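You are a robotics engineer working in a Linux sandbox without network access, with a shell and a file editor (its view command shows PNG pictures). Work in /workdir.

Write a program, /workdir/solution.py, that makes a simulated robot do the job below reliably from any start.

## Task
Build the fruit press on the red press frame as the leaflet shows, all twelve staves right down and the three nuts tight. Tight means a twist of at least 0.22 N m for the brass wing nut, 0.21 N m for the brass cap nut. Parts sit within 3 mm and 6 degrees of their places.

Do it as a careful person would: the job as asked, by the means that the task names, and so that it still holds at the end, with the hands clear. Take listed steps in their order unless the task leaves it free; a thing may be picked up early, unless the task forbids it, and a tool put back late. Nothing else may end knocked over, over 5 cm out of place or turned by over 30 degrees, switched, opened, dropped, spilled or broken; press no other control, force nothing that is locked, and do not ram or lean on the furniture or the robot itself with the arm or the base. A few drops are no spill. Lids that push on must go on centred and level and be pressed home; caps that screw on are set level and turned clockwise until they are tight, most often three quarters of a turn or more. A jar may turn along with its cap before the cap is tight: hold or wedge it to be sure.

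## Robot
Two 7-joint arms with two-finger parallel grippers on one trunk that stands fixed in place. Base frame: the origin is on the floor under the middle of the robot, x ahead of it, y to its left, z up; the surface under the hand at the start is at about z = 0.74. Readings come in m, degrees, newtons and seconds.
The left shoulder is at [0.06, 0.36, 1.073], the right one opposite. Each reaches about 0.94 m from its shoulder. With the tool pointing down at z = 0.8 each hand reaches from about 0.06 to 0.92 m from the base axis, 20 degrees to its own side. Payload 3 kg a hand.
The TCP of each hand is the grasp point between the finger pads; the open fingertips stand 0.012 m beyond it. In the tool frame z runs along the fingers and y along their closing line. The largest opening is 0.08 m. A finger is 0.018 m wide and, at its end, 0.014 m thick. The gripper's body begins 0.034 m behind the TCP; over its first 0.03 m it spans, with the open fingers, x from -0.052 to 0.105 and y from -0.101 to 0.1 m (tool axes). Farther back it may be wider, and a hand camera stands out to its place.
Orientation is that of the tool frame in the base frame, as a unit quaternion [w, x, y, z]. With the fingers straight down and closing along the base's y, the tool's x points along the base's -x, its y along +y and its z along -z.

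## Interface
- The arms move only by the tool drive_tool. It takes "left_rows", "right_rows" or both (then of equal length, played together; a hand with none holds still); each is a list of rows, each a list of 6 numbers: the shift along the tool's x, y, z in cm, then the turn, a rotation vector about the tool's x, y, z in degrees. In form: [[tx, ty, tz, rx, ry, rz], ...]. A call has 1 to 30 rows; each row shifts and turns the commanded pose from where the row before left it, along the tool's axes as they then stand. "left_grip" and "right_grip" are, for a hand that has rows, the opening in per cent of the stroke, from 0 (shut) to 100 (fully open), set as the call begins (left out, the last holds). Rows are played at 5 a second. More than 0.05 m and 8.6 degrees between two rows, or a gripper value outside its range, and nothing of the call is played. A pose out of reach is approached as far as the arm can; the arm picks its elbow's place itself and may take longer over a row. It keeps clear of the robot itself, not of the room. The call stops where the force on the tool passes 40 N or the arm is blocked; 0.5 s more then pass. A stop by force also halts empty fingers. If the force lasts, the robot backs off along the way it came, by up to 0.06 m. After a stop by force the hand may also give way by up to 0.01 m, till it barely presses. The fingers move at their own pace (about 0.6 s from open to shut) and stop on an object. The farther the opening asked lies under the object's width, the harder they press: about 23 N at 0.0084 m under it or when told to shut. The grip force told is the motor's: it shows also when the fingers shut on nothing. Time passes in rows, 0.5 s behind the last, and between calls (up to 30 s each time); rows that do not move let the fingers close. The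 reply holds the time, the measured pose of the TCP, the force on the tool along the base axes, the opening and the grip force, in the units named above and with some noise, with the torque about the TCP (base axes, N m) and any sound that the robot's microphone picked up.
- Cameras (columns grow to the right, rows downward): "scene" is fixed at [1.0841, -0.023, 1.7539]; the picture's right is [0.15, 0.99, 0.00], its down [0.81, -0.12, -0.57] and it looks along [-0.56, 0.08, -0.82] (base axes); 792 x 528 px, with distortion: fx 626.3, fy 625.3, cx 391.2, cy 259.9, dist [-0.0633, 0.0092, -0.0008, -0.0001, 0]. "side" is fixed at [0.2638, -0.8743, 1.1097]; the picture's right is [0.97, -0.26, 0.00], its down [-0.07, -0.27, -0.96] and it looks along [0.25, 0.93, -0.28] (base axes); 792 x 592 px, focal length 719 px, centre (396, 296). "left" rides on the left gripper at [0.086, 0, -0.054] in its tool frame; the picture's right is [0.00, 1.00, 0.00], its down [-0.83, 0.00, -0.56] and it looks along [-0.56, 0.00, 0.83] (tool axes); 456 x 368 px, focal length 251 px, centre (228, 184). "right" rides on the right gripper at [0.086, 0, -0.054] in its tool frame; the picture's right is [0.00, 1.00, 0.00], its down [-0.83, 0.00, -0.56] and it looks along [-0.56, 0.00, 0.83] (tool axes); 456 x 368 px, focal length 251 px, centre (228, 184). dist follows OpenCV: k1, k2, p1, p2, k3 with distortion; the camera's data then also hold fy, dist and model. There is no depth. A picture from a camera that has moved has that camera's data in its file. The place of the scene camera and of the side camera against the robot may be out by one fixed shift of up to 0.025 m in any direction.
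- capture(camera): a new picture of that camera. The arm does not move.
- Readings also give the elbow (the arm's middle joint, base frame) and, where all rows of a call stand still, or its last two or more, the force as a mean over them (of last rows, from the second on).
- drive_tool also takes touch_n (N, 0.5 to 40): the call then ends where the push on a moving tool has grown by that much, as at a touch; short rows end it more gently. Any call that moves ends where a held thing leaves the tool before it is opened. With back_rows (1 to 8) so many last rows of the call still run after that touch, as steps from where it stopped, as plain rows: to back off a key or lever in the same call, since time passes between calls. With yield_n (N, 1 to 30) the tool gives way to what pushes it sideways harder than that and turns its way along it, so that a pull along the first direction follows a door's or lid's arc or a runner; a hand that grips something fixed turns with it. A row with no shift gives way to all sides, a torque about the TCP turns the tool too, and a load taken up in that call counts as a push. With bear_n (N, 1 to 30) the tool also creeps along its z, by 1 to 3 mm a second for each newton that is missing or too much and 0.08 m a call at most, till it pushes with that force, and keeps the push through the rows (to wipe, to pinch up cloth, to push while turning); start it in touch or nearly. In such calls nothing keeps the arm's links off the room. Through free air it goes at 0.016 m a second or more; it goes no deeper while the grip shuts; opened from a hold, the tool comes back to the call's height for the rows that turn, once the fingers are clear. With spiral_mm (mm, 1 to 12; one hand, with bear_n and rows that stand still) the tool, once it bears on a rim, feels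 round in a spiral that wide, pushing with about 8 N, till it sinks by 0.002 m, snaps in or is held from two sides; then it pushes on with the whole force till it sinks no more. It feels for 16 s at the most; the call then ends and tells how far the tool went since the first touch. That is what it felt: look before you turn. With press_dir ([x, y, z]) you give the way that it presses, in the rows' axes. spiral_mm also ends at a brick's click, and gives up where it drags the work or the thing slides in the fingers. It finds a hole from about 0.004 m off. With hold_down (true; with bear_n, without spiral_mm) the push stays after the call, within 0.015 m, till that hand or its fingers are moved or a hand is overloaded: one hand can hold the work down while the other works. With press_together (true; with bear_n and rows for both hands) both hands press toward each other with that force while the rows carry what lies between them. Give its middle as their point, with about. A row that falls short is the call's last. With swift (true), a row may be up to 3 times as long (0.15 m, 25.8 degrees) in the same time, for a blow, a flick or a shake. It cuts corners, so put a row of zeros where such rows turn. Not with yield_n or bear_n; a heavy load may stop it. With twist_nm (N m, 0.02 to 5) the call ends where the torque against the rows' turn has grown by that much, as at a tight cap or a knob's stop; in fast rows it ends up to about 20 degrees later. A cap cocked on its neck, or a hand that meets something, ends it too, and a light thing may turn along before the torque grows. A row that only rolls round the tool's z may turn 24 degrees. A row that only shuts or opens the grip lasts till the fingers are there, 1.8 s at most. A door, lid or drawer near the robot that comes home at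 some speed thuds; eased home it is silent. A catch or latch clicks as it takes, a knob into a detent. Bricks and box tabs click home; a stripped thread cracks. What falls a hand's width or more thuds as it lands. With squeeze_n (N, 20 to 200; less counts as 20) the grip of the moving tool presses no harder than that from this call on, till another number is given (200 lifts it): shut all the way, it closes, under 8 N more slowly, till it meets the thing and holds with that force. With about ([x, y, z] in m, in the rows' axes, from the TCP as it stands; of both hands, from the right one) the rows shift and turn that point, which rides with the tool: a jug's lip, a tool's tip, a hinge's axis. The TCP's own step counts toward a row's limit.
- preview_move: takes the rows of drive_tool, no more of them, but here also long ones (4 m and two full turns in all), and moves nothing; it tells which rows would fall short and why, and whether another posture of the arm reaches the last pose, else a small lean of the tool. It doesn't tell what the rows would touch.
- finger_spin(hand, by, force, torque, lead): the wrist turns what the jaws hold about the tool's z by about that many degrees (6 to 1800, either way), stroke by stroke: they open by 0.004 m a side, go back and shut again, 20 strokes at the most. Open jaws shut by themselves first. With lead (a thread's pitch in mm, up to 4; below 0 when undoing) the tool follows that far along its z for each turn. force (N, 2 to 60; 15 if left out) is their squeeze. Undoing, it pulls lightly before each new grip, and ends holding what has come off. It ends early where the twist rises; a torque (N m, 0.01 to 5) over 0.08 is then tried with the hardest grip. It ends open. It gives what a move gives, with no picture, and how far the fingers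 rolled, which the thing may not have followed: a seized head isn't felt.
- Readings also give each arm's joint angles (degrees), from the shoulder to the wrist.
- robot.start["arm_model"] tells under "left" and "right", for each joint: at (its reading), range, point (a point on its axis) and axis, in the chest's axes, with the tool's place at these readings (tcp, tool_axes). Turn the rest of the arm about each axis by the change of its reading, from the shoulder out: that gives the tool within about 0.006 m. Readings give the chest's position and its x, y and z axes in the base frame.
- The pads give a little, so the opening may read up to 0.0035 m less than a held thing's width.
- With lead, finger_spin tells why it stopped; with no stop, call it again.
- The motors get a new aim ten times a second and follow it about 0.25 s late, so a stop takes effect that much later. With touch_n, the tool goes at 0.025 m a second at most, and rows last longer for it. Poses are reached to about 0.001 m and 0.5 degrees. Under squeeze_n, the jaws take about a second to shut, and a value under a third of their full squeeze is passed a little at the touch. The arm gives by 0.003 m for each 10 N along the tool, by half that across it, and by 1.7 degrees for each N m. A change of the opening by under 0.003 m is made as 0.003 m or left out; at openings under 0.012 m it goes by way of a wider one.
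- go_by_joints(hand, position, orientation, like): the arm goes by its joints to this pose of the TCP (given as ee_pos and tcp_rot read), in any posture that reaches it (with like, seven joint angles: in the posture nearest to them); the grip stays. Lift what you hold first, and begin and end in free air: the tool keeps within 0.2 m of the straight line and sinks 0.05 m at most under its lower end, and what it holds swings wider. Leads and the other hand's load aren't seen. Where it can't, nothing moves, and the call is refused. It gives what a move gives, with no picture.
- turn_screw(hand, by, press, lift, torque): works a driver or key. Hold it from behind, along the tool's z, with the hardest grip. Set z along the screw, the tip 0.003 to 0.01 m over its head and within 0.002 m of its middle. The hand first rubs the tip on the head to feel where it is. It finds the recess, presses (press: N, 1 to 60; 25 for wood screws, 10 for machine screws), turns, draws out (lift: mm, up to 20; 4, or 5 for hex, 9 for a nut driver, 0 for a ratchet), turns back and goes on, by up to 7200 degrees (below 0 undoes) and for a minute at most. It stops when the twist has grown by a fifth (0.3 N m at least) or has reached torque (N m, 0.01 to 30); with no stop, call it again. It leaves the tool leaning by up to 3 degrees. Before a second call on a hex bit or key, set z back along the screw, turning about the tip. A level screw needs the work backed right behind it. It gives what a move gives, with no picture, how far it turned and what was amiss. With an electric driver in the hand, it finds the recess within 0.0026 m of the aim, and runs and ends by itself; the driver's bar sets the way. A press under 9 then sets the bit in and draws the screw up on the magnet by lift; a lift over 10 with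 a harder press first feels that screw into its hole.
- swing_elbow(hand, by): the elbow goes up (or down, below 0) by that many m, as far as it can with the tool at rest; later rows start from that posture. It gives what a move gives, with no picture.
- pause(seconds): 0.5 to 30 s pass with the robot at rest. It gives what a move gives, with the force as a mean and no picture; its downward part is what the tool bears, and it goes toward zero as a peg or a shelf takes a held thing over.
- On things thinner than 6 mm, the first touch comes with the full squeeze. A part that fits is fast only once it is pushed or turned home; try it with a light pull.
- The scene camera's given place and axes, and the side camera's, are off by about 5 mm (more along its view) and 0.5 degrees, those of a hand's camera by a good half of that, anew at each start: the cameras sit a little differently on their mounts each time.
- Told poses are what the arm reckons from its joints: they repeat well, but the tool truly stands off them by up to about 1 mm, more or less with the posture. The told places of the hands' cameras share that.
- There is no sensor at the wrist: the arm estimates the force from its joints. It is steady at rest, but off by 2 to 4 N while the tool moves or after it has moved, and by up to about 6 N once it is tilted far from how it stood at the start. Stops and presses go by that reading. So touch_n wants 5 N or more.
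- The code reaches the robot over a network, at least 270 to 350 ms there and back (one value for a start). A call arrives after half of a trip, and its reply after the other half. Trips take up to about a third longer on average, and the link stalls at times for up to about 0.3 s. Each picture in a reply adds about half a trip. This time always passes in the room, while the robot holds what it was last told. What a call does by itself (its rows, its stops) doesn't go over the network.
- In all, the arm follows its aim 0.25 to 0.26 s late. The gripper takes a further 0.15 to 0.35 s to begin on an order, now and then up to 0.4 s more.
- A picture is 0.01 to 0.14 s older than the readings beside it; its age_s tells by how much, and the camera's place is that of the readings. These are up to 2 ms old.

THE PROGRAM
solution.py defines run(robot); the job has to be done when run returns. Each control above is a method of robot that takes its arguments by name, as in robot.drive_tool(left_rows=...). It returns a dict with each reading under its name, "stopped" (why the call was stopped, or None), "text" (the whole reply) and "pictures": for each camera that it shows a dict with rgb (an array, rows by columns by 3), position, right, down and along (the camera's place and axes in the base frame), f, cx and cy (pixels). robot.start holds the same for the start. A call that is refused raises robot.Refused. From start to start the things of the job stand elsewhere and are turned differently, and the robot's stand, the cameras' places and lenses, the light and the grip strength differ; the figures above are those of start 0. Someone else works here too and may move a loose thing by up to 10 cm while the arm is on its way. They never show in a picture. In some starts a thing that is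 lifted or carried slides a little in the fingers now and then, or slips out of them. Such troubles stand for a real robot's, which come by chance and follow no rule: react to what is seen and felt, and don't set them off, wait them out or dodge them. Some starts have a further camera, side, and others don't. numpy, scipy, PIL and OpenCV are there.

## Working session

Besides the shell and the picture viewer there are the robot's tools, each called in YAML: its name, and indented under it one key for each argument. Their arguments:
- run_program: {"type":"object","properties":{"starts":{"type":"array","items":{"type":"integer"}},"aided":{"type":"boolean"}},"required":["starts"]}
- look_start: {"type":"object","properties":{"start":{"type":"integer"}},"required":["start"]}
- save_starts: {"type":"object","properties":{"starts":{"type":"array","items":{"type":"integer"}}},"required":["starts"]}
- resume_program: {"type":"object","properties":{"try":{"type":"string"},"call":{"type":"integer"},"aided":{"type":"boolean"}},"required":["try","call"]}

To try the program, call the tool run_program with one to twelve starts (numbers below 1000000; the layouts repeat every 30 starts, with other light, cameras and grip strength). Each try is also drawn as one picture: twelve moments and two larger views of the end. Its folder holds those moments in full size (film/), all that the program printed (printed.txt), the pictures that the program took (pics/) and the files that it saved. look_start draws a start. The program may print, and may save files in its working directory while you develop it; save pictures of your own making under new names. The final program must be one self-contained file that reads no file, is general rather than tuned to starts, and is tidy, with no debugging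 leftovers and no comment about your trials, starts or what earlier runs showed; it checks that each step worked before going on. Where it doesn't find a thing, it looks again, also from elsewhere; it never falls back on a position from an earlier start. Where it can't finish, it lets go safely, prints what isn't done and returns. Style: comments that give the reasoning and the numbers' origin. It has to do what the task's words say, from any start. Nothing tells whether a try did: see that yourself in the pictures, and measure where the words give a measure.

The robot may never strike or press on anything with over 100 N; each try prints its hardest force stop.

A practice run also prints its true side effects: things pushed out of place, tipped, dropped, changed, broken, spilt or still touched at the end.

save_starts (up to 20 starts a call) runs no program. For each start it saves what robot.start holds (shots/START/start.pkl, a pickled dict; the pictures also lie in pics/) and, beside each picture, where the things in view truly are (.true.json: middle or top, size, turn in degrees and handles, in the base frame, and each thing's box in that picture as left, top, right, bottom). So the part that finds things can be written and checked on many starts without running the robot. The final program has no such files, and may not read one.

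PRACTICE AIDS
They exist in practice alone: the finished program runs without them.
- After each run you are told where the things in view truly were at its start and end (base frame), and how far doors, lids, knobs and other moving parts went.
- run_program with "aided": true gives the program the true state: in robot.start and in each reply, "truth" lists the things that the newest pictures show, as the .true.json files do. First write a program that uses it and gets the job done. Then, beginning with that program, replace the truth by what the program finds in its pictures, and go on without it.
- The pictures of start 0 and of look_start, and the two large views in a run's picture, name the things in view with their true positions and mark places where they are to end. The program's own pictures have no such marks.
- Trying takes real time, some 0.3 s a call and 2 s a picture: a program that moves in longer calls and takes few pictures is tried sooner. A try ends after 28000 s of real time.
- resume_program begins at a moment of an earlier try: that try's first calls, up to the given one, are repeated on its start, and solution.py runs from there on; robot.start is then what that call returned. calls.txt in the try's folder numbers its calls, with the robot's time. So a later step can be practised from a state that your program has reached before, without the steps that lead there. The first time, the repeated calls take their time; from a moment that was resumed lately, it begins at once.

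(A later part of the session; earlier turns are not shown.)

```bash
cd /workdir; cat src/c_*.py
```

```text
# --------------------------------------------------------------------------
# Seeing. Colour tells roughly where a part is; the edges of its model, fitted
# to those of the picture, then give its pose to a fraction of a pixel.
# --------------------------------------------------------------------------

def ramp(value, start, full):
    return np.clip((value - start) / (full - start), 0.0, 1.0)


class View:
    """A picture of a hand's camera, with the tool's pose at that moment."""

    def __init__(self, picture, arm):
        self.arm, self.tool, self.gap = arm, arm.pose.copy(), arm.gap
        self.fingers = finger_shape(round(arm.gap, 4))
        self.image = cv2.GaussianBlur(picture["rgb"].astype(np.float32), (0, 0), 0.6)
        # Pixel centres lie half a pixel off the corner-based cx and cy.
        self.lens = np.array([[picture["f"], 0, picture["cx"] - 0.5],
                              [0, picture["f"], picture["cy"] - 0.5], [0, 0, 1]])

    @property
    def camera(self):
        return self.tool @ self.arm.mount

    def pixels(self, points):
        """Where points of the camera's frame fall in the picture."""
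        return points[..., :2] / np.maximum(points[..., 2:], 0.005) * self.lens[0, 0] + self.lens[:2, 2]

    def shows(self, points):
        rows, columns = self.image.shape[:2]
        spots = self.pixels(points)
        return (points[:, 2] > 0.02) & (spots > 4).all(axis=1) & (spots < (columns - 5, rows - 5)).all(axis=1)

    def blockers(self, things):
        """The fingers and the things, as shapes with poses in the camera's frame."""
        return [(self.fingers, inv(self.arm.mount))] + [
            (thing.shape, inv(self.camera) @ thing.pose) for thing in things]

    def open_to(self, points, blockers):
        """Which points of the camera's frame the picture shows unhidden."""
        seen = self.shows(points)
        for shape, pose in blockers:
            if seen.any():
                local = inv(pose)
                seen[seen] = ~shape.hides(apply(local, points[seen]), place_of(local))
        return seen

    def share(self, thing, others):
        """The share of a thing that is in the picture and that nothing else hides."""
        return self.open_to(apply(inv(self.camera), thing.skin), self.blockers(others)).mean()

    def edges(self, shape, pose, blockers):
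        """The visible edge points of a shape at a pose in the camera's frame,
        with their edges' directions."""
        points, tangents = shape.edges_from(place_of(inv(pose)))
        seen = self.open_to(apply(pose, points), [(shape, pose), *blockers])
        return points[seen], tangents[seen]

    def across(self, points, tangents):
        """Pixels of edge points of the camera's frame, and the normals there."""
        spots = self.pixels(points)
        along = self.pixels(points + tangents * 1e-4) - spots
        along /= np.linalg.norm(along, axis=-1, keepdims=True) + 1e-12
        return spots, along[..., ::-1] * (1, -1)

    def search(self, spots, normals, reach):
        """Along each normal: the offset of the best step in colour, and its size."""
        offsets = np.arange(-reach - 1, reach + 1.01, 0.5)
        line = spots[:, None] + offsets[:, None] * normals[:, None]
        along = (normals[:, ::-1] * (1, -1))[:, None]
        profile = sum(cv2.remap(self.image, (line + k * along).astype(np.float32), None,
                                cv2.INTER_CUBIC, borderMode=cv2.BORDER_REPLICATE)
                      for k in (-1, 0, 1)) / 3
        slope = np.linalg.norm(profile[:, 2:] - profile[:, :-2], axis=2)
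        before, here, after = slope[:, :-2], slope[:, 1:-1], slope[:, 2:]
        peak = (here >= before) & (here > after) & (here > 3.0)
        offset = offsets[2:-2] + peak * 0.25 * (before - after) / np.minimum(before - 2 * here + after, -1e-6)
        merit = peak * np.sqrt(here) * np.exp(-0.5 * (offset / (0.6 * reach)) ** 2)
        best = np.arange(len(spots)), merit.argmax(axis=1)
        return offset[best], here[best] * peak[best]

    def grain(self):
        """The direction of the colour steps at each pixel, as a doubled angle so
        that dark-to-light and light-to-dark agree. Steps under 5 levels fade."""
        right, down = (cv2.Sobel(self.image, cv2.CV_32F, *order) / 8 for order in ((1, 0), (0, 1)))
        xx, yy, xy = (product.sum(axis=2) for product in (right * right, down * down, right * down))
        return cv2.GaussianBlur(np.dstack([xx - yy, 2 * xy]) / (xx + yy + 25.0)[..., None], (0, 0), 0.8)

    def scan(self, shape, pose, offsets, blockers):
        """How well a shape's edges agree with the picture's when it is moved by
        each of the offsets, all in the camera's frame: a sum, and of how many."""
        points, tangents = self.edges(shape, pose, blockers)
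        if len(points) == 0:
            return np.zeros(len(offsets)), 0
        keep = slice(None, None, len(points) // 160 + 1)
        points, tangents = apply(pose, points[keep]), tangents[keep] @ pose[:3, :3].T
        nx, ny = self.across(points, tangents)[1].T
        found = cv2.remap(self.grain, self.pixels(points + offsets[:, None]).astype(np.float32), None,
                          cv2.INTER_LINEAR)
        return found[..., 0] @ (nx * nx - ny * ny) + found[..., 1] @ (2 * nx * ny), len(points)

    def cover(self, blockers, margin=3):
        """A mask of the pixels that these shapes take up."""
        mask = np.zeros(self.image.shape[:2], np.uint8)
        for shape, pose in blockers:
            for _, _, corners in shape.solids:
                corners = apply(pose, corners)
                if corners[:, 2].max() > 0.02:
                    spots = np.round(self.pixels(corners)).astype(np.int32)
                    cv2.fillConvexPoly(mask, cv2.convexHull(spots), 1)
        return cv2.dilate(mask, np.ones((margin, margin), np.uint8)) > 0

    def tints(self):
        """How much each pixel looks like each material, from 0 to 1. Exposure and
        cast differ, so the colours are taken against the grey table's: as log
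        ratios the paint is 0.7 redder, brass 0.7 and beech 0.3 yellower, steel
        0.5 lighter and the black parts 0.6 or more darker."""
        logs = np.log(self.image + 6.0)
        logs = np.dstack([logs.mean(axis=2), logs[..., 0] - logs[..., 1], logs[..., 1] - logs[..., 2]])
        plain = (np.abs(logs[..., 1:]) < 0.2).all(axis=2) & ~self.cover(self.blockers([]))
        light, red, yellow = np.moveaxis(logs - np.median(logs[plain | ~plain.any()], axis=0), 2, 0)
        paint, brass = ramp(red, 0.35, 0.55), ramp(yellow, 0.42, 0.58)
        unyellow = 1 - ramp(yellow, 0.14, 0.26)
        return {"red": paint, "brass": brass * (1 - paint) * ramp(red, 0.0, 0.08),
                "wood": ramp(yellow, 0.12, 0.22) * (1 - brass) * (1 - paint),
                "black": ramp(-light - np.maximum(red, 0), 0.15, 0.5) * unyellow,
                "white": ramp(light, 0.1, 0.35) * (1 - ramp(red, 0.12, 0.25)) * unyellow}

    def render(self, blockers, colours, window=np.s_[:, :]):
        """The depth of the shapes at each pixel of a window, and for each of the colours
        whether the shapes could show it there."""
        rows, columns = np.indices(self.image.shape[:2], np.float32)[(..., *window)]
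        rays = np.dstack([columns, rows, np.ones_like(rows)]) @ np.float32(np.linalg.inv(self.lens).T)
        depth, shown = np.full(rows.shape, 2.0, np.float32), np.zeros((*rows.shape, len(colours)), np.uint8)
        for shape, pose in blockers:
            for (normals, offsets, corners), colour in zip(shape.solids, shape.colours):
                corners = apply(pose, corners)
                spots, ahead = self.pixels(corners) - (columns[0, 0], rows[0, 0]), corners[:, 2] > 0.01
                (left, top), (right, bottom) = np.maximum([spots.min(axis=0), spots.max(axis=0) + 2], 0).astype(int)
                box = np.s_[top:bottom, left:right] if ahead.all() else np.s_[:, :]
                if ahead.any() and depth[box].size:
                    normals = normals @ pose[:3, :3].T
                    rate = np.moveaxis(rays[box] @ np.float32(normals.T) + 1e-9, 2, 0)
                    far = np.float32(offsets + normals @ pose[:3, 3])[:, None, None] / rate
                    enter = np.where(rate < 0, far, 0).max(axis=0)
                    hit = (enter < np.where(rate > 0, far, 2).min(axis=0)) & (enter < depth[box])
                    depth[box][hit], shown[box][hit] = enter[hit], [other in colour for other in colours]
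        return depth, shown

    def clues(self, shape, others, window=np.s_[:, :]):
        """For each pixel: the depth of the other things, how much it has one of a shape's
        colours, and how much of that the other things, 2 pixels wider, don't account for."""
        colours = sorted({colour.split()[0] for colour in shape.colours})
        depth, shown = self.render(self.blockers(others), colours, window)
        tints = np.dstack([self.tints[colour][window] for colour in colours])
        shown = cv2.dilate(shown, np.ones((5, 5), np.uint8)).reshape(tints.shape)
        return depth, tints.max(axis=2), (tints * (1 - shown)).max(axis=2)

    def overlap(self, thing, others):
        """How well the pixels of a thing's colour, on it and round it, make up its outline:
        those that do, and all that count. Where the others have that colour too, few do."""
        own = self.blockers([thing])[1:]
        around = cv2.dilate(self.cover(own, 1).astype(np.uint8), np.ones((9, 9), np.uint8))
        if not around.any():
            return np.zeros(2)
        window = ndimage.find_objects(around)[0]
        depth, tint, new = self.clues(thing.shape, others, window)
        own = self.render(own, [], window)[0] < np.minimum(depth + 2 * MM, 1.9)
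        return np.array([new[own].sum(), (new * around[window]).sum() + (1 - 0.9 * tint - 0.1 * new)[own].sum()])

    def from_above(self, image, corner, step, size):
        """An image of this view, resampled over a level grid of the base frame."""
        pose = inv(self.camera)
        plane = self.lens @ np.column_stack([pose[:3, 0] * step, pose[:3, 1] * step, apply(pose, corner)])
        return cv2.warpPerspective(image, plane, size, flags=cv2.WARP_INVERSE_MAP | cv2.INTER_LINEAR)


class Fit:
    """Fits models' edges to pictures.

    sights: (view, shape, pose_of, blockers) each, where pose_of(x) is the
    shape's pose in the camera's frame. spreads: how far each number of x (mm or
    degrees) may be expected off 0. reaches: the search's width in each round."""

    def __init__(self, sights, spreads, reaches=(5, 3, 2, 1.5)):
        self.x = np.zeros(len(spreads))
        prior = np.diag(1.0 / np.asarray(spreads, float) ** 2)
        self.doubt, self.match, self.count = np.asarray(spreads, float), 0.0, 0
        for reach in reaches:
            parts = [self.measure(*sight, reach) for sight in sights]
            parts = [part for part in parts if part is not None]
            if not parts:
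                return
            miss, slopes, trust = (np.concatenate(column) for column in zip(*parts))
            step = np.zeros(len(self.x))
            for _ in range(8):
                # Cauchy weights; an edge point is good to about half a pixel.
                weight = 4 * trust / (1 + ((miss - slopes @ step) / (0.25 * reach)) ** 2)
                normal = (slopes.T * weight) @ slopes + prior
                step = np.linalg.solve(normal, (slopes.T * weight) @ miss - prior @ self.x)
            self.x = self.x + step
        self.doubt = np.sqrt(np.diag(np.linalg.inv(normal)))
        self.match = float(np.mean(trust / (1 + ((miss - slopes @ step) / 0.7) ** 4)))
        self.count = len(miss)

    def measure(self, view, shape, pose_of, blockers, reach):
        pose = pose_of(self.x)
        points, tangents = view.edges(shape, pose, blockers)
        if len(points) == 0:
            return None
        points = apply(pose, points)
        spots, normals = view.across(points, tangents @ pose[:3, :3].T)
        miss, size = view.search(spots, normals, reach)
        # How each point's pixel goes along its normal as the point moves.
        pull = np.column_stack([normals, -np.sum(normals * points[:, :2], axis=1) / points[:, 2]])
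        pull *= view.lens[0, 0] / points[:, 2:]
        back = inv(pose)
        changes = np.array([pose_of(self.x + 1e-3 * basis) @ back - np.eye(4) for basis in np.eye(len(self.x))])
        lever = pull[:, :, None] * np.column_stack([points, np.ones(len(points))])[:, None]
        slopes = lever.reshape(-1, 12) @ changes[:, :3].reshape(-1, 12).T / 1e-3
        return miss, slopes, np.minimum(size / 12.0, 1.0)


def lattice(*reaches, step):
    """Offsets out to the given reach along each axis."""
    axes = [np.arange(-round(reach / step), round(reach / step) + 1) * step for reach in reaches]
    return np.stack(np.meshgrid(*axes, indexing="ij"), axis=-1).reshape(-1, len(axes))


def calibrate_on_pads(view):
    """Finds where a camera sits on its hand from the open fingers' pads."""
    pads, pose = pad_shape(view.gap), inv(NOMINAL_MOUNT)
    offsets = lattice(7 * MM, 7 * MM, 15 * MM, step=0.6 * MM)
    rough = NOMINAL_MOUNT @ shift(*-offsets[view.scan(pads, pose, offsets, [])[0].argmax()])
    fit = Fit([(view, pads, lambda x: inv(rough @ at_mm(*x)), [])], [2.0] * 3, (3, 2, 1.5))
    view.arm.mount = rough @ at_mm(*fit.x)
    return fit.match


def ring(radius, z, count=12, start=0.0):
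    return np.column_stack([polygon(radius, count, start), np.full(count, z)])


def spread_out(xs, ys, z):
    return np.array([(x, y, z) for x in xs for y in ys], float)


@dataclasses.dataclass
class Looks:
    """How to spot a kind of part: points (mm) that have its colour and points
    just outside it, the steps of the search, and the ways it may rest. Each
    rest is a pose on the table and the turn after which it looks the same."""
    colour: str
    inside: np.ndarray
    outside: np.ndarray
    step: float
    yaws: range
    rests: tuple
    yaw_step: float = 4.0


UPRIGHT = np.eye(4)
# On its side a wing nut rests on its hub, and can roll 17 degrees onto either wing.
WING_NUT_LYING = at_mm(y=12.0, z=HUB_RADIUS) @ turn(X * 90)
STAVE_LYING = at_mm(x=-STAVE_LENGTH / 2, z=5.0) @ turn(Y * 90)
STAVE_ON_EDGE = at_mm(z=8.0) @ STAVE_LYING @ turn(Z * 90)
CROSS = np.vstack([ring(radius, 10, 4) for radius in (10, 25, 38, 50)])
LOOKS = {
    "frame": Looks("red", np.vstack([ring(50, 45, 6), ring(98, 55)]), ring(116, 55, 12, 15), 5, range(1),
                   ((UPRIGHT, 360),), 2.0),
    "leaflet": Looks("white", np.vstack([spread_out([0.58 * z], range(-195, 196, 65), z) for z in (15, 70)]),
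                     np.vstack([spread_out([-15], range(-195, 196, 65), 0),
                                *(spread_out([0.58 * z], both(235), z) for z in (10, 40, 70))]),
                     8, range(-20, 21, 4), ((UPRIGHT, 360),), 1.0),
    "cage": Looks("black", np.vstack([ring(66, 82), ring(66, 8)]),
                  np.vstack([ring(95, 88), ring(90, 0), ring(20, 44, 4)]), 6, range(1), ((UPRIGHT, 180),), 2.5),
    "head": Looks("red", spread_out(range(-132, 133, 24), both(7), BAR_TOP),
                  np.vstack([spread_out((-120, -60, 60, 120), both(27), BAR_TOP),
                             spread_out(both(152), (-7, 0, 7), BAR_TOP)]), 5, range(0, 180, 4), ((UPRIGHT, 180),), 1.0),
    "stave": Looks("wood", spread_out(range(-52, 53, 13), both(7), 10),
                   np.vstack([spread_out((-45, 0, 45), both(24), 5), spread_out(both(70), both(7), 5)]),
                   4, range(0, 180, 8), ((STAVE_LYING, 180), (STAVE_ON_EDGE, 180)), 2.0),
    "collar": Looks("white", ring(8, 8), np.vstack([ring(18, 4, 8), ring(0, 8, 3)]), 2, range(1), ((UPRIGHT, 1),)),
    "wing nut": Looks("brass", np.vstack([ring(6, 12, 6), ring(12, 12, 8)]), ring(30, 8, 8), 3, range(1),
                      (*((WING_NUT_LYING @ turn(Z * roll), 360) for roll in (0, -17, 17)), (UPRIGHT, 180)), 10.0),
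    "handle": Looks("black", CROSS, np.vstack([ring(radius, 6, 4, 45) for radius in (35, 50)] + [ring(72, 6, 4)]),
                    3, range(0, 90, 7), ((UPRIGHT, 90),), 2.0),
    "cap nut": Looks("brass", np.vstack([ring(4, 22, 4), ring(10, 20, 8)]), ring(24, 12, 8), 3, range(1),
                     ((UPRIGHT, 36),), 9.0),
}


def spot_by_colour(kind, views, others, middle, reach, count):
    """The likeliest places of a part within reach of middle, as upright poses."""
    looks = LOOKS[kind]
    step = looks.step * MM
    corner, cells = middle - (reach, reach, 0), int(2 * reach / step) + 1
    rim = int(np.hypot(*looks.outside[:, :2].T).max() / looks.step) + 2
    tints = [(view.tints[looks.colour] * ~view.cover(view.blockers(others))).astype(np.float32) for view in views]

    @functools.cache
    def level(z):
        return sum(view.from_above(tint, corner + (-rim * step, -rim * step, z), step, (cells + 2 * rim,) * 2)
                   for view, tint in zip(views, tints))

    def share(points):
        starts = np.round(points[:, :2] / step).astype(int) + rim
        return sum(level(z)[y:y + cells, x:x + cells] for (x, y), z in zip(starts, points[:, 2])) / len(points)

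    scores = np.array([share(apply(turn(Z * yaw), looks.inside * MM)) - share(apply(turn(Z * yaw), looks.outside * MM))
                       for yaw in looks.yaws])
    best = scores.max(axis=0)
    peaks = np.argwhere((best == ndimage.maximum_filter(best, 9)) & (best > 0.15))
    peaks = sorted(peaks, key=lambda cell: -best[tuple(cell)])[:count]
    return [flat(*(corner + (column * step, line * step, 0)), looks.yaws[scores[:, line, column].argmax()])
            for line, column in peaks]


LEVEL, FREE = (5, 5, 0.3, 0.1, 0.1, 6), (5, 5, 5, 8, 8, 8)


def refine(thing, views, others, spreads):
    """Fits a thing's pose to pictures; the spreads are along and about the base's axes."""
    start, middle = thing.pose, shift(*thing.middle)

    def pose_of(x):
        return middle @ nudge(x) @ inv(middle) @ start

    fit = Fit([(view, thing.shape, lambda x, back=inv(view.camera): back @ pose_of(x), view.blockers(others))
               for view in views], spreads, (3, 2, 1.5))
    thing.pose, thing.edges = pose_of(fit.x), fit.match * fit.count / (fit.count + 10)


def by_its_lugs(cage, views, others):
    """But for its lugs the cage looks much the same every 30 degrees, and upside down.
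    Gives the pose in which their edges agree clearly best with the pictures."""
    poses = [pose @ turn(Z * yaw) for pose in (cage.pose, cage.upended()) for yaw in range(0, 180, 30)]
    offsets, scores = lattice(MM, MM, 0, step=MM), []
    for pose in poses:
        hiding = [*others, Thing("cage", pose)]
        scans = [view.scan(SHAPES["lugs"], inv(view.camera) @ pose, offsets, view.blockers(hiding)) for view in views]
        scores.append(sum(total.max() for total, _ in scans) / (sum(count for _, count in scans) + 30))
    return poses[np.argmax(scores)] if max(scores) > scores[0] + 0.08 else cage.pose


def sighting(kind, pose, views, others, spreads=LEVEL):
    """A part fitted to pictures from a pose near by, rated from 0 to 1 by its edges and its colour."""
    thing = Thing(kind, pose)
    refine(thing, views, others, spreads)
    if kind == "cage":
        thing.pose = by_its_lugs(thing, views, others)
        refine(thing, views, others, spreads)
    shared, joined = sum(view.overlap(thing, others) for view in views)
    thing.colour = shared / (joined + 1)
    return thing


def match_edges(kind, views, others, poses, reach, keep=3):
    """Tries poses, each shifted level by up to reach, and fits the best few. Gives
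    the best as a Thing, rated from 0 to 1 by its edges and by its colour."""
    nearest = min(norm(place_of(view.camera) - place_of(poses[0])) for view in views)
    level = lattice(reach, reach, 0, step=max(nearest / views[0].lens[0, 0], reach / 12))
    blockers = [view.blockers(others) for view in views]
    tried = []
    for pose in poses:
        scans = [view.scan(SHAPES[kind], inv(view.camera) @ pose, level @ view.camera[:3, :3], hide)
                 for view, hide in zip(views, blockers)]
        score = sum(total for total, _ in scans) / (sum(count for _, count in scans) + 10)
        tried.append((score.max(), shift(*level[score.argmax()]) @ pose))
    found = []
    scores = [-1.0] + [score for score, _ in tried] + [-1.0]
    peaks = [item for item, before, after in zip(tried, scores, scores[2:]) if item[0] >= max(before, after)]
    for _, pose in sorted(peaks, key=lambda item: -item[0])[:keep]:
        found.append(sighting(kind, pose, views, others))
    return max(found, key=lambda thing: thing.rating)


def best_views(thing, views, others):
    return sorted(views, key=lambda view: -view.share(thing, others) / norm(place_of(view.camera) - thing.middle))[:3]


def recognise(thing, views, others, reach=0.01):
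    """A thing as the pictures show it, within reach and 8 degrees of its pose."""
    middle = shift(*thing.middle)
    poses = [middle @ turn(Z * yaw) @ inv(middle) @ thing.pose @ turn(Z * roll)
             for roll in ((0, -17, 17) if thing.on_its_side else (0,)) for yaw in (-8, -4, 0, 4, 8)]
    return match_edges(thing.kind, best_views(thing, views, others), others, poses, reach, 2)


def find(kind, views, others, middle, reach, count=3):
    """Candidates for a part lying on the table round middle, the best first."""
    looks, found = LOOKS[kind], []
    for spot in spot_by_colour(kind, views, others, middle, reach, count):
        showing = best_views(Thing(kind, spot), views, others)
        poses = []
        for rest, period in looks.rests:
            span = period if len(looks.yaws) == 1 else 2 * looks.yaws.step
            poses += [spot @ turn(Z * yaw) @ rest for yaw in np.arange(-span / 2, span / 2, looks.yaw_step)]
        found.append(match_edges(kind, showing, others, poses, (looks.step + 5) * MM, 6 if kind == "cage" else 3))
    return sorted(found, key=lambda thing: -thing.rating)


class Swarm:
    """Many guesses at the pose of a part that may lie anyhow. Each keeps the best of a
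    few random steps, first by colour alone, then by the edges too; the worst die out."""

    def __init__(self, kind, views, others, table):
        self.shape, self.views, self.table = SHAPES[kind], views, table
        self.dice = np.random.default_rng(0)
        self.centre = self.shape.filling().mean(axis=0)
        self.filling = np.float32(self.shape.filling() - self.centre)
        self.maps = []
        for view in views:
            depth, tint, new = view.clues(self.shape, others)
            self.maps.append(np.dstack([depth, new + tint - 1, view.grain]).astype(np.float32))
        self.turns, self.places = np.zeros((0, 3, 3)), np.zeros((0, 3))

    def read(self, points, turns, places):
        """For each view: the points of each guess in the camera's frame, the turns that take
        them there, whether they are in the picture, and the map's values where they show."""
        for view, clues in zip(self.views, self.maps):
            back = inv(view.camera)
            into = np.float32(back[:3, :3] @ turns).transpose(0, 2, 1)
            local = points @ into + np.float32(apply(back, places))[:, None]
            found = cv2.remap(clues, view.pixels(local).astype(np.float32), None, cv2.INTER_LINEAR)
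            yield local, into, found[..., 0] > 0, found[..., 1:] * (local[..., 2:] < found[..., :1] + 2 * MM)

    def score(self, turns, places, by_edges):
        """The unexplained colour that each guess covers, less the other colours, as a mean over
        the views and two blank ones. A low guess is likelier, but none can be in the table."""
        total, count, slim = 0.0, 2.0, np.linalg.inv(np.cov(self.filling.T))
        for local, into, inside, found in self.read(self.filling, turns, places):
            sight = np.einsum("nij,nj->ni", into, local[:, 0] / np.linalg.norm(local[:, 0], axis=1, keepdims=True))
            outline = np.sqrt(3 * np.sum(sight @ slim * sight, axis=1) / np.trace(slim))
            total, count = total + outline * found[..., 0].mean(axis=1), count + inside.mean(axis=1)
        keep = slice(None, None, len(self.shape.points) // 120 + 1)
        points, tangents = np.float32(self.shape.points[keep] - self.centre), np.float32(self.shape.tangents[keep])
        for local, into, _, found in self.read(points, turns, places) if by_edges else ():
            along = tangents @ into
            x, y = (along[..., k] * local[..., 2] - local[..., k] * along[..., 2] for k in (0, 1))
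            total += 2 * np.mean((found[..., 1] * (y * y - x * x) - found[..., 2] * 2 * x * y) / (x * x + y * y + 1e-12), axis=1)
        heights = places[:, 2] - self.table
        sunk = np.maximum(0, -heights - (turns[:, 2] @ points.T).min(axis=1))
        return total / count - heights - sunk / (30 * MM)

    def seed(self, middle, reach):
        """Guesses round the points, on the rays of unexplained pixels, that the views agree on best."""
        points = [middle]
        for view, clues in zip(self.views, self.maps):
            spots = np.argwhere(clues[..., 1] > 0.3)[:, ::-1]
            if len(spots):
                spots = self.dice.choice(spots, 30000 // len(self.views))
                rays = np.column_stack([spots, np.ones(len(spots))]) @ (view.camera[:3, :3] @ np.linalg.inv(view.lens)).T
                heights = self.table + 0.26 * self.dice.random(len(spots)) ** 2
                points.append(place_of(view.camera) + rays * ((heights - view.camera[2, 3]) / rays[:, 2])[:, None])
        points = np.vstack(points)
        points = points[np.linalg.norm((points - middle)[:, :2], axis=1) < reach]
        readings = list(self.read(np.zeros((1, 3), np.float32), np.tile(np.eye(3), (len(points), 1, 1)), points))
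        scores = sum(found[:, 0, 0] for *_, found in readings) / (2 + sum(inside[:, 0] for _, _, inside, _ in readings))
        # One point from each 4 mm cell, so that a large patch doesn't crowd out the rest.
        points = points[np.argsort(-scores)][:max(1, np.sum(scores > 0.15))]
        points = points[np.sort(np.unique(np.round(points / (4 * MM)), axis=0, return_index=True)[1])][:3000]
        self.turns = Rotation.from_quat(self.dice.normal(size=(20000, 4))).as_matrix()
        anchors = self.dice.choice(self.filling, len(self.turns))
        self.places = self.dice.choice(points, len(self.turns)) - np.einsum("nij,nj->ni", self.turns, anchors)

    def climb(self, count, steps, by_edges):
        """Keeps the best count guesses, and tries each size of step (mm, at the part's rim) six times."""
        scores = self.score(self.turns, self.places, by_edges)
        best = np.argsort(-scores)[:count]
        turns, places, scores = self.turns[best], self.places[best], scores[best]
        radii = np.sqrt(np.sum(self.filling ** 2) / len(self.filling) - np.mean(self.filling ** 2, axis=0))
        for step in np.repeat(steps, 6) * MM:
            noise = self.dice.normal(size=(2, count, 3)) * step * (self.dice.random((2, count, 3)) < 0.5)
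            new_turns = turns @ Rotation.from_rotvec(noise[0] / radii).as_matrix()
            new_places = places + np.einsum("nij,nj->ni", turns, noise[1])
            new_scores = self.score(new_turns, new_places, by_edges)
            better = new_scores > scores
            turns[better], places[better], scores[better] = new_turns[better], new_places[better], new_scores[better]
        best = np.argsort(-scores)
        self.turns, self.places = turns[best], places[best]

    def leaders(self, count):
        """The best few poses that differ."""
        poses = []
        for matrix, place in zip(self.turns, self.places):
            pose = from_axes(*matrix.T, place) @ shift(*-self.centre)
            if all(norm(rotvec_of(inv(other) @ pose)) > 10 or norm(place_of(other) - place_of(pose)) > 0.005 for other in poses):
                poses.append(pose)
        return poses[:count]


def locate(kind, views, others, middle, reach):
    """The likeliest pose of a part that may lie anyhow within reach of middle, which is on the table."""
    swarm = Swarm(kind, views, others, middle[2])
    swarm.seed(middle, reach)
    size = np.sqrt(np.mean(swarm.filling ** 2)) / (10 * MM)
    swarm.climb(1500, np.array([5, 4, 3]) * size, False)
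    swarm.climb(600, np.array([3, 2, 1.5, 1]) * size, False)
    swarm.climb(400, (3, 2, 1.5, 1), True)
    swarm.climb(100, (2, 1.5, 1, 0.7, 0.5), True)
    poses = swarm.leaders(5)
    if kind == "cap nut":   # its outline is much the same either way up
        poses += [Thing(kind, pose).upended() for pose in poses]
    return max((sighting(kind, pose, best_views(Thing(kind, pose), views, others), others, FREE) for pose in poses),
               key=lambda thing: thing.rating)
```

```bash
cd /workdir; cat src/d_*.py
```

```text
# --------------------------------------------------------------------------
# The arms.
# --------------------------------------------------------------------------

FINGERS_DOWN = turn(Y * 180)
# The hand camera's place on the tool by the data sheet; calibration corrects it.
NOMINAL_MOUNT = from_axes(Y, (-0.8268, 0, -0.5625), (-0.5625, 0, 0.8268), (0.086, 0, -0.054))
STROKE = 0.08
STILL = [0.0] * 6
REACH = 0.77    # from the shoulder, level, with the fingers down and room to rise
TOUCH = 10      # N: the force reading wanders by up to 4 N while the arm moves


class Trouble(Exception):
    """A step did not work out."""


class Stuck(Trouble):
    """There is no way to go on with a part as things stand."""


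def hand_pose(position, yaw=0.0, pitch=0.0):
    """Fingers down. At yaw 0 the camera is on the robot's side of them; a
    pitch below 0 raises it until, at -34, it looks straight down."""
    return shift(*position) @ turn(Z * yaw) @ turn(Y * -pitch) @ FINGERS_DOWN


def lifted(pose, height):
    return shift(z=height) @ pose


def between(start, end, step, degrees=8.0, extra_turns=0):
    """Poses along a straight line, start left out. The turn is split into a
    lean and a roll about the tool's z, so the roll can go the long way round."""
    change = inv(start) @ end
    axis = np.cross(Z, change[:3, 2])
    lean = unit(axis) * tilt_of(change) if norm(axis) > 1e-9 else np.zeros(3)
    roll = yaw_of(turn(-lean) @ change) + 360 * extra_turns
    travel = place_of(end) - place_of(start)
    count = max(1, int(np.ceil(max(norm(travel) / step, np.hypot(norm(lean), roll) / degrees))))
    return [shift(*(travel * share)) @ start @ turn(lean * share) @ turn(Z * roll * share)
            for share in np.arange(1, count + 1) / count]


class Arm:
    def __init__(self, robot, side):
        self.robot, self.side = robot, side
        self.sign = 1 if side == "left" else -1
        model = robot.start["arm_model"][side]
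        chest = from_axes(*robot.start["chest axes"], robot.start["chest position"])
        self.zero = np.array(model["at"])
        self.limits = np.array(model["range"])
        self.pivots = apply(chest, model["point"])
        self.axes = np.array(model["axis"]) @ chest[:3, :3].T
        self.axes /= np.linalg.norm(self.axes, axis=1, keepdims=True)
        self.zero_pose = chest @ from_axes(*model["tool_axes"], model["tcp"])
        self.roll_sign = np.sign(self.axes[6] @ self.zero_pose[:3, 2])
        self.skin = hand_skin(self.sign)
        self.mount = NOMINAL_MOUNT
        self.load = None            # the Thing in the fingers
        self.hold = np.eye(4)       # its pose in the tool's frame
        self.held_gap = 0.0         # the opening with which it was taken
        self.read(robot.start)

    def read(self, reply):
        w, x, y, z = reply[self.side + "_tcp_rot"]
        self.pose = shift(*reply[self.side + "_ee_pos"])
        self.pose[:3, :3] = Rotation.from_quat([x, y, z, w]).as_matrix()
        self.joints = np.array(reply[self.side + "_joint angles"])
        self.gap = reply[self.side + "_finger_gap"]
        self.force = np.array(reply[self.side + "_force"])
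        self.torque = np.array(reply[self.side + "_ft_torque"])
        self.stopped = reply["stopped"]
        self.reply = reply
        if self.load:
            self.load.pose = self.pose @ self.hold

    # ---- kinematics, to foresee reach, joint ends and the links' whereabouts

    def forward(self, joints):
        """The tool's pose and each joint's point and axis."""
        turns = Rotation.from_rotvec(self.axes * (joints - self.zero)[:, None], degrees=True)
        rotation, origin = np.eye(3), np.zeros(3)
        pivots, axes = np.zeros((7, 3)), np.zeros((7, 3))
        for k, matrix in enumerate(turns.as_matrix()):
            pivots[k], axes[k] = rotation @ self.pivots[k] + origin, rotation @ self.axes[k]
            rotation = rotation @ matrix
            origin = pivots[k] - rotation @ self.pivots[k]
        moved = shift(*origin)
        moved[:3, :3] = rotation
        return moved @ self.zero_pose, pivots, axes

    def solve(self, goal, joints, rounds=6, tidy=0.0):
        """Joint angles near the given ones that reach goal, or None. With
        tidy the elbow is also drawn toward the upright plane of the arm."""
        for _ in range(rounds):
            pose, pivots, axes = self.forward(joints)
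            error = np.r_[place_of(goal) - place_of(pose), 0.3 * np.radians(rotvec_of(goal @ inv(pose)))]
            if norm(error) < 0.0005 and tidy * abs(joints[2]) < 0.5:
                break
            jacobian = np.vstack([np.cross(axes, place_of(pose) - pivots).T, 0.3 * axes.T])
            inverse = jacobian.T @ np.linalg.inv(jacobian @ jacobian.T + 1e-4 * np.eye(6))
            wish = -tidy * joints * (np.arange(7) == 2)
            step = np.degrees(inverse @ error) + wish - inverse @ jacobian @ wish
            joints = joints + step * min(1.0, 25.0 / max(np.abs(step).max(), 1e-9))
        return joints if norm(error) < 0.002 else None

    def stretch(self, place):
        return norm((place - self.pivots[0])[:2])

    def slack(self, joints):
        """Degrees to the nearest joint end. An all but straight elbow counts as one."""
        if joints is None:
            return -1.0
        return float(min((joints - self.limits[:, 0]).min(), (self.limits[:, 1] - joints).min() + 2,
                         joints[3] - 36.0))

    def natural(self, pose):
        """The elbow-up joint angles for a pose, the wrist's roll nearest its
        middle; None if there are none with 6 degrees to spare."""
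        out = place_of(pose) - self.pivots[0]
        guess = np.array([-self.sign * np.degrees(np.arctan2(out[1], out[0])), 15, 0, 120, 0, 50, 0.0])
        start = self.forward(guess)[0]
        for waypoint in between(start, pose, 0.15, 30.0):
            guess = self.solve(waypoint, guess, 8, 0.5)
            if guess is None:
                return None
        middle = self.limits[6].mean()
        guess[6] = middle + wrap(guess[6] - middle)
        return guess if self.slack(guess) > 6.0 else None

    def balls(self, pose, joints, gap, loaded=True):
        """Hand, fingers, wrist, forearm and load as points with radii."""
        _, pivots, axes = self.forward(joints)
        wrist, elbow = pivots[5], pivots[3]
        # The forearm holds the wrist from the left, with a dome on that side.
        left, back = np.sign(self.axes[5, 1]) * axes[5], unit(elbow - wrist)
        links = [(apply(pose, Z * -0.2), 48), (apply(pose, Z * -0.25), 48), ((apply(pose, Z * -0.21) + wrist) / 2, 52),
                 (wrist - 0.01 * left, 56), (wrist + 0.035 * left, 61), (wrist + 0.072 * left, 54),
                 (wrist + 0.08 * left + 0.08 * back, 50), (wrist + 0.06 * left + 0.15 * back, 55),
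                 (wrist + 0.02 * left + 0.23 * back, 72), (elbow, 80)]
        links, radii = map(np.array, zip(*links))
        skin = [self.skin, finger_skin(round(gap, 3))]
        if self.load and loaded:
            skin.append(apply(self.hold, shape_skin(self.load.shape)))
        skin = apply(pose, np.vstack(skin))
        return np.vstack([skin, links]), np.r_[np.zeros(len(skin)), radii * MM]

    # ---- motion

    def order(self, control, **options):
        """One call of the robot. Fingers that have all but shut have lost their load."""
        try:
            self.read(getattr(self.robot, control)(**options))
        except self.robot.Refused as refusal:
            raise Trouble(f"a move was refused: {refusal}") from refusal
        if self.load and self.gap < self.held_gap / 3:
            lost, self.load = self.load, None
            lost.state = "lost"
            raise Trouble(f"the {lost.kind} slipped out of the {self.side} hand")

    def drive(self, rows, opening=None, **options):
        """Plays rows, 30 to a call; tells whether they ran to their end."""
        if opening is not None:
            options[self.side + "_grip"] = float(np.clip(100 * opening / STROKE, 0, 100))
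        options = {name: value for name, value in options.items() if value is not None}
        for first in range(0, len(rows), 30):
            options[self.side + "_rows"] = [[float(value) for value in row] for row in rows[first:first + 30]]
            self.order("drive_tool", **options)
            if self.stopped:
                return False
        return True

    def raise_elbow(self):
        """The arm picks its elbow's place itself, and that drifts from move to move. This brings
        back the natural posture, which the plans count on. A swing keeps the tool at rest but
        ends up to 50 mm short; going by the joints is exact, and safe for so short a way."""
        natural = self.natural(self.pose)

        def astray():
            return 0.0 if natural is None else norm(self.forward(natural)[1][3] - self.forward(self.joints)[1][3])

        if astray() > 0.07:
            self.order("swing_elbow", hand=self.side, by=0.3)
        if 0.025 < astray() < 0.08:
            self.order("go_by_joints", hand=self.side, position=self.reply[self.side + "_ee_pos"],
                       orientation=self.reply[self.side + "_tcp_rot"], like=natural.tolist())

    def follow(self, poses, opening=None, rest=2, **options):
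        """Moves through poses, then rests: the arm is 0.25 s behind its aim."""
        steps = [inv(a) @ b for a, b in zip([self.pose] + poses, poses)]
        rows = [[*(place_of(step) * 100), *rotvec_of(step)] for step in steps]
        return self.drive(rows + [STILL] * rest, opening, **options)

    def slide(self, vector, step=0.01, opening=None, rest=2, **options):
        """Shifts the commanded pose by a vector of the base frame."""
        count = max(1, int(np.ceil(norm(vector) / step)))
        row = [*(self.pose[:3, :3].T @ vector * 100 / count), 0, 0, 0]
        return self.drive([row] * count + [STILL] * rest, opening, **options)

    def roll_room(self, way=1):
        """How far the wrist can still roll clockwise, seen from above (or, with -1, back)."""
        return abs(self.limits[6, int(way * self.roll_sign > 0)] - self.joints[6]) - 14.0

    def roll(self, degrees, step=20.0, rest=2, **options):
        """Rolls about the fingers' axis, and tells how far it really went."""
        count = max(1, int(np.ceil(abs(degrees) / step)))
        pose, wrist = self.pose, self.joints[6]
        self.drive([[0, 0, 0, 0, 0, degrees / count]] * count + [STILL] * rest, **options)
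        rough = self.roll_sign * (self.joints[6] - wrist)
        return rough + wrap(yaw_of(inv(pose) @ self.pose) - rough)

    def set_grip(self, opening, **options):
        """The fingers need up to 0.75 s to start and 0.6 s to travel."""
        self.drive([STILL] * 5, opening, **options)

    def viewpoint(self, target, distance, yaw, pitch):
        """The hand's pose with target in the middle of its picture. The yaw counts from the arm's own side."""
        pose = hand_pose((0, 0, 0), self.sign * yaw, pitch)
        return shift(*(target - apply(pose @ self.mount, Z * distance))) @ pose

    def look(self):
        picture = self.robot.capture(camera=self.side)["pictures"][self.side]
        return View(picture, self)
```

```bash
cd /workdir; cat src/e_*.py
```

```text
# --------------------------------------------------------------------------
# The bench: what stands where, and how a hand gets about among it.
# --------------------------------------------------------------------------

TABLE = 0.74
# A part that is really there rates 0.55 to 0.9, and mere clutter under 0.4.
RATING_FOUND = 0.48
# The turn after which a part is the same, and the parts that are the same either way up.
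SYMMETRY = {"cage": 180, "stave": 180, "head": 180, "collar": 0.01, "wing nut": 180, "handle": 90, "cap nut": 36}
REVERSIBLE = ("stave", "collar", "handle")
# Large parts first: once known, they can't be taken for small ones.
LOOSE_PARTS = ("head", "cage", "handle", "cap nut", "wing nut", "wing nut", "collar", "collar")


class Bench:
    def __init__(self, robot):
        self.robot = robot
        self.arms = [Arm(robot, "left"), Arm(robot, "right")]
        self.things = [Thing("pedestal", shift(0.06, arm.sign * 0.36, 1.073), "fixed") for arm in self.arms]
        self.frame = None
        self.table = TABLE
        self.active = None

    def others(self, *left_out):
        """The things whose places are known, but for these."""
        return [thing for thing in self.things if thing not in left_out and thing.state != "lost"]

    def all_of(self, kind, state=None):
        return [thing for thing in self.things if thing.kind == kind and state in (None, thing.state)]

    def arm_at(self, place):
        """The arm on whose side a place lies."""
        return self.arms[int(place[1] < 0)]

    # ---- getting about

    def route(self, arm, goal, gap):
        """Poses up and across to over goal, or None. The way across is the lowest
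        one that stays 15 mm off everything, which covers the arm's lag. A long
        way also clears the tallest loose part, wherever that may stand by now."""
        target = arm.natural(goal)
        if target is None:
            return None
        things, step = self.others(arm.load), 0.03 if arm.load else 0.042
        lowest = min(arm.pose[2, 3], goal[2, 3])
        if norm((place_of(goal) - place_of(arm.pose))[:2]) > 0.12:
            hanging = arm.pose[2, 3] - arm.balls(arm.pose, arm.joints, gap)[0][:, 2].min()
            lowest = max(lowest, self.table + SPINDLE_TOP * MM + 0.015 + hanging)
        for height in lowest + np.arange(0.0, 0.4, 0.02):
            up, over = (lifted(pose, max(0.0, height - pose[2, 3])) for pose in (arm.pose, goal))
            start = joints = arm.solve(up, arm.joints, 12)
            for pose in between(up, over, 0.1, 20.0):
                joints = None if joints is None else arm.solve(pose, joints, 8)
            if joints is None:
                continue
            # Of the ways round, take the one that the wrist's last joint has room for.
            turns, joints = round(arm.roll_sign * (target[6] - joints[6]) / 360), start
            for pose in between(up, over, 0.02, 8.0, turns):
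                joints = arm.solve(pose, joints)
                if arm.slack(joints) < 0 or clearance(*arm.balls(pose, joints, gap), things, 0.015) < 0.015:
                    break
            else:
                # A row at rest at the corner keeps the lagging arm from cutting it.
                rise = between(arm.pose, up, step) + [up] if height > arm.pose[2, 3] + MM else []
                return rise + between(up, over, step, 8.0, turns)
        return None

    def travel(self, arm, goal, opening=None):
        """Takes a hand through free air to goal; the other one makes room first."""
        if self.active is not arm:
            self.park(self.arms[arm is self.arms[0]])
            self.active = arm
        self.fly(arm, goal, opening)

    def fly(self, arm, goal, opening=None):
        def leg(poses):
            if not arm.follow(poses, opening):
                raise Trouble(f"the {arm.side} hand was stopped on its way: {arm.stopped}")
            miss = inv(poses[-1]) @ arm.pose
            if norm(place_of(miss)) > 0.008 or norm(rotvec_of(miss)) > 3.0:
                raise Trouble(f"the {arm.side} hand fell short of its goal")

        across = self.route(arm, goal, max(arm.gap, opening or 0.0))
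        if across is None:
            raise Trouble(f"the {arm.side} hand has no free way")
        leg(across)
        arm.raise_elbow()
        if arm.pose[2, 3] > goal[2, 3] + 2 * MM:
            leg(between(arm.pose, goal, 0.025))

    def park(self, arm):
        rest = hand_pose((0.42, arm.sign * 0.58, self.table + 0.41))
        if norm(place_of(rest) - place_of(arm.pose)) > 0.02:
            self.fly(arm, rest)

    # ---- looking

    def look_at(self, arm, target, distance, yaw, pitch):
        """A picture with target in its middle, or None if the hand can't get there."""
        pose = arm.viewpoint(target, distance, yaw, pitch)
        joints = arm.natural(pose)
        if joints is None:
            return None
        points, radii = arm.balls(pose, joints, STROKE)
        if (min(clearance(points, radii, self.others()), (points[:, 2] - radii).min() - self.table) < 0.02
                or self.route(arm, pose, STROKE) is None):
            return None
        self.travel(arm, pose, STROKE)
        return arm.look()

    def look_closely(self, thing):
        """Up to four pictures of a thing, from different sides where little hides it."""
        distance, others, points = 0.2 + 2 * thing.radius, self.others(thing), thing.skin
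        near, stances, views = self.arm_at(thing.middle), [], []
        for arm, yaw, pitch, further in itertools.product(self.arms, range(-180, 180, 30), (-25, 0, 20), (0, 0.1)):
            eye = place_of(arm.viewpoint(thing.middle, distance + further, yaw, pitch) @ arm.mount)
            hidden = np.any([other.shape.hides(apply(inv(other.pose), points), apply(inv(other.pose), eye))
                             for other in others], axis=0)
            stances.append((hidden.mean() + 0.4 * (arm is not near) + 2 * further + abs(yaw + 45) / 900 + abs(pitch) / 200,
                            unit(eye - thing.middle), (arm, thing.middle, distance + further, yaw, pitch)))
        sides = []
        for price, side, stance in sorted(stances, key=lambda item: item[0]):
            if len(views) < 4 and price < 1.1 and all(side @ other < 0.8 for other in sides):
                view = self.look_at(*stance)
                views, sides = views + [view] * bool(view), sides + [side] * bool(view)
        return views

    def look_round(self, arm):
        """Pictures of the arm's own side of the table, then of the frame from round
        about: seen from several sides, it shows how the camera sits on the hand."""
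        views = [self.look_at(arm, apply(self.frame.pose, (x, arm.sign * y, 0.02)), *stance)
                 for x, y, *stance in ((0, 0.4, 0.45, 0, -25), (-0.05, 0, 0.42, 0, -25),
                                       (0, 0, 0.42, -45, 0), (0, 0, 0.42, -100, -5))]
        return [view for view in views if view]

    def survey(self):
        """Finds the frame, calibrates both hand cameras on it and finds all parts."""
        self.things, self.frame, views = self.all_of("pedestal"), None, []
        for arm in self.arms:
            views += [self.first_look(arm), *self.look_round(arm)]
        self.calibrate(views)
        middle = place_of(self.frame.pose)
        for leaflet in find("leaflet", views, self.others(), middle + 0.3 * X, 0.25, 1):
            if leaflet.rating > RATING_FOUND:
                self.things.append(Thing("leaflet", leaflet.pose, "fixed"))
        for kind in LOOSE_PARTS:
            found = find(kind, views, self.others(), middle, 0.75, 1 if kind in ("head", "cage") else 3)
            say('survey', kind, [(np.round((thing.middle - middle)[:2] / MM), round(float(thing.rating), 2)) for thing in found], found and found[0].upright)  #DEV
            self.things.append(Thing(kind, self.frame.pose, "lost"))
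            if found and found[0].rating > RATING_FOUND:
                self.adopt(self.things[-1], found[0])
        for thing in self.things:
            if thing.state == "lost":
                self.search(thing, views)

    def first_look(self, arm):
        for y in (0.1, -0.1, 0.3):
            view = self.look_at(arm, np.array([0.5, arm.sign * y, TABLE]), 0.52, 0, -25)
            if view is None or calibrate_on_pads(view) < 0.55:
                continue
            if self.frame is None:
                found = find("frame", [view], self.things, np.array([0.55, 0, TABLE]), 0.45, 1)
                if not found or found[0].edges < 0.55:
                    continue
                self.add_frame(found[0].pose, view)
            return view
        raise Trouble("the press frame was not found")

    def add_frame(self, pose, view):
        """The frame looks much the same from behind; the racks, which stand nearer
        to its spout's end, tell its front."""
        def racks(frame):
            return [Thing("rack", frame @ at_mm(RACK_X, side * RACK_Y), "fixed") for side in (1, -1)]

        def rating(frame):
            return sum(sighting("rack", rack.pose, [view], [Thing("frame", frame)]).rating for rack in racks(frame))

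        self.frame = Thing("frame", max(pose, pose @ turn(Z * 180), key=rating), "fixed")
        say('front', round(rating(self.frame.pose), 2), round(rating(self.frame.pose @ turn(Z * 180)), 2), round(yaw_of(self.frame.pose)))  #DEV
        self.things.append(self.frame)
        for rack in racks(self.frame.pose):
            self.things += [rack, *(Thing("stave", rack.pose @ at_mm((k - 2.5) * RACK_PITCH, 0, RACK_FLOOR))
                                    for k in range(6))]

    def calibrate(self, views):
        """One fit of both mounts and of the frame with its racks. Each picture may
        also be off by itself, as the told poses are."""
        rig = [thing for thing in self.things if thing.kind in ("frame", "rack", "stave")]
        for reaches in ((5, 3), (3, 2, 1.5)):
            mounts, frame = [arm.mount for arm in self.arms], self.frame.pose

            def mount(x, view):
                k = self.arms.index(view.arm)
                return mounts[k] @ nudge(x[6 * k:6 * k + 6])

            def move(x):
                return frame @ nudge([*x[12:15], 0, 0, x[15]]) @ inv(frame)

            def seen(x, k, thing):
                camera = at_mm(*x[16 + 3 * k:19 + 3 * k]) @ views[k].tool @ mount(x, views[k])
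                return inv(camera) @ move(x) @ thing.pose

            sights = [(view, thing.shape, functools.partial(seen, k=k, thing=thing), view.blockers(self.others(thing)))
                      for k, view in enumerate(views) for thing in rig if thing.kind != "stave"]
            sights += [(view, pad_shape(view.gap), lambda x, view=view: inv(mount(x, view)), [])
                       for view in {view.arm: view for view in views[::-1]}.values()]
            fit = Fit(sights, [2, 2, 2, 0.5, 0.5, 0.5] * 2 + [5, 5, 3, 1] + [0.4] * 3 * len(views), reaches)
            for view in {view.arm: view for view in views}.values():
                view.arm.mount = mount(fit.x, view)
            for thing in rig:
                thing.pose = move(fit.x) @ thing.pose
        self.table = self.frame.pose[2, 3]
        say('calibrated', place_of(self.frame.pose) / MM, round(yaw_of(self.frame.pose), 2), round(fit.match, 2), len(views))  #DEV
        if fit.match < 0.55:
            raise Trouble("the cameras could not be calibrated on the frame")

    def adopt(self, thing, seen):
        """Takes a sighting's pose for a thing's. Of the poses that look the
        same, it keeps the one that is right way up and nearest the old one."""
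        upend = thing.kind in REVERSIBLE and seen.pose[:3, 2] @ (Z + 0.3 * thing.pose[:3, 2]) < 0
        pose = seen.upended() if upend else seen.pose
        yaw = yaw_of(inv(thing.pose) @ pose)
        thing.pose, thing.state = pose @ turn(Z * (wrap(yaw, SYMMETRY[thing.kind]) - yaw)), "loose"
        if thing.on_its_side:       # the fingers level its wings as they shut
            thing.pose = thing.pose @ turn(Z * -np.degrees(np.arctan2(*thing.pose[2, :2])))

    def spot(self, thing, views, reach):
        """Updates a loose thing's pose if the pictures show it where it was, or on
        the table within reach of that; tells whether they do."""
        others = self.others(thing)
        seen = [recognise(thing, views, others)]
        # A poor match may be only a part of the thing, or a nut that lies otherwise.
        if reach and (seen[0].rating < 0.65 or thing.kind == "wing nut"):
            seen += find(thing.kind, views, others, np.array([*thing.middle[:2], self.table]), reach, 2)
        best = max(seen, key=lambda candidate: candidate.rating)
        say('spot', thing.kind, [f'{c.edges:.2f}/{c.colour:.2f}' for c in seen], mmdeg(inv(thing.pose) @ best.pose))  #DEV
        # Steel may mirror any colour, so very good edges are enough.
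        if min(best.rating, best.edges) < RATING_FOUND and best.edges < 0.72:
            return False
        self.adopt(thing, best)
        return True

    def guess(self, kind, views, others, place, reach):
        """The best sighting of a part within reach of a place. One that rests on the
        table in a usual way is preferred, as the fit then had less freedom."""
        place = np.array([*place[:2], self.table])
        anyhow = locate(kind, views, [*others, Thing("surround", self.frame.pose)], place, reach)
        return max([anyhow, *find(kind, views, others, place, reach, 2)],
                   key=lambda seen: seen.rating - 0.03 * (seen is anyhow))

    def search(self, thing, views=()):
        """Finds a thing that is not where it was, however it lies: in the pictures at
        hand, round its last place, all over the table, then low in under the tray."""
        thing.state, last, middle = "lost", np.array([*thing.middle[:2], self.table]), place_of(self.frame.pose)
        if views and self.follow_up(thing, views, middle, 0.8):
            return
        high, low = ((0.42, 0, -25), (0.45, -50, 0), (0.42, -110, -15)), ((0.38, 0, 25), (0.38, -60, 25), (0.38, -120, 25))
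        rounds = [(last, high)] + [(middle + (x, y, 0), high) for y in (0.15, 0.5, -0.15, -0.5) for x in (-0.12, 0.18)]
        rounds += [(middle + (0, y, 0), low) for y in (0.02, -0.02) if thing.kind not in ("cage", "head")]
        for place, stances in rounds:
            arm = self.arms[int(place[1] < middle[1])] if stances is low else self.arm_at(place)
            views = [view for stance in stances if (view := self.look_at(arm, place, *stance))]
            if views and self.follow_up(thing, views, place, 0.35):
                return
        raise Stuck(f"the {thing.kind} was not found")

    def follow_up(self, thing, views, place, reach):
        """Looks closely at the best few sightings of a lost thing, till one proves right."""
        others, wrong = self.others(thing), []
        for _ in range(3):
            rough = self.guess(thing.kind, views, others + wrong, place, reach)
            say('guess', thing.kind, (rough.middle - place_of(self.frame.pose)) / MM, f'tilt {tilt_of(rough.pose):.0f} {rough.edges:.2f}/{rough.colour:.2f}')  #DEV
            if rough.rating < 0.33:
                break
            self.adopt(thing, rough)
            try:
                close = self.look_closely(thing) + best_views(thing, views, others)[:1]
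            finally:
                thing.state = "lost"
            seen = max(self.guess(thing.kind, close, others, rough.middle, 0.04 + thing.radius),
                       sighting(thing.kind, rough.pose, best_views(rough, close, others), others, FREE),
                       key=lambda candidate: candidate.rating)
            say('close', len(close), (seen.middle - place_of(self.frame.pose)) / MM, f'tilt {tilt_of(seen.pose):.0f} {seen.edges:.2f}/{seen.colour:.2f}')  #DEV
            if min(seen.rating, seen.edges) > RATING_FOUND:
                self.adopt(thing, seen)
                return True
            wrong.append(rough)
        return False

    def review(self):
        """Checks where all loose things are, as one may have fallen or been knocked or moved."""
        views = [view for arm in self.arms for view in self.look_round(arm)]
        for thing in self.things:
            if (thing.state == "loose" and sum(view.share(thing, self.others(thing)) for view in views) > 0.6
                    and not self.spot(thing, views, 0)):
                thing.state = "lost"
        for thing in sorted(self.things, key=lambda thing: -thing.radius):
            if thing.state == "lost":
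                with contextlib.suppress(Stuck):
                    self.search(thing, views)
```

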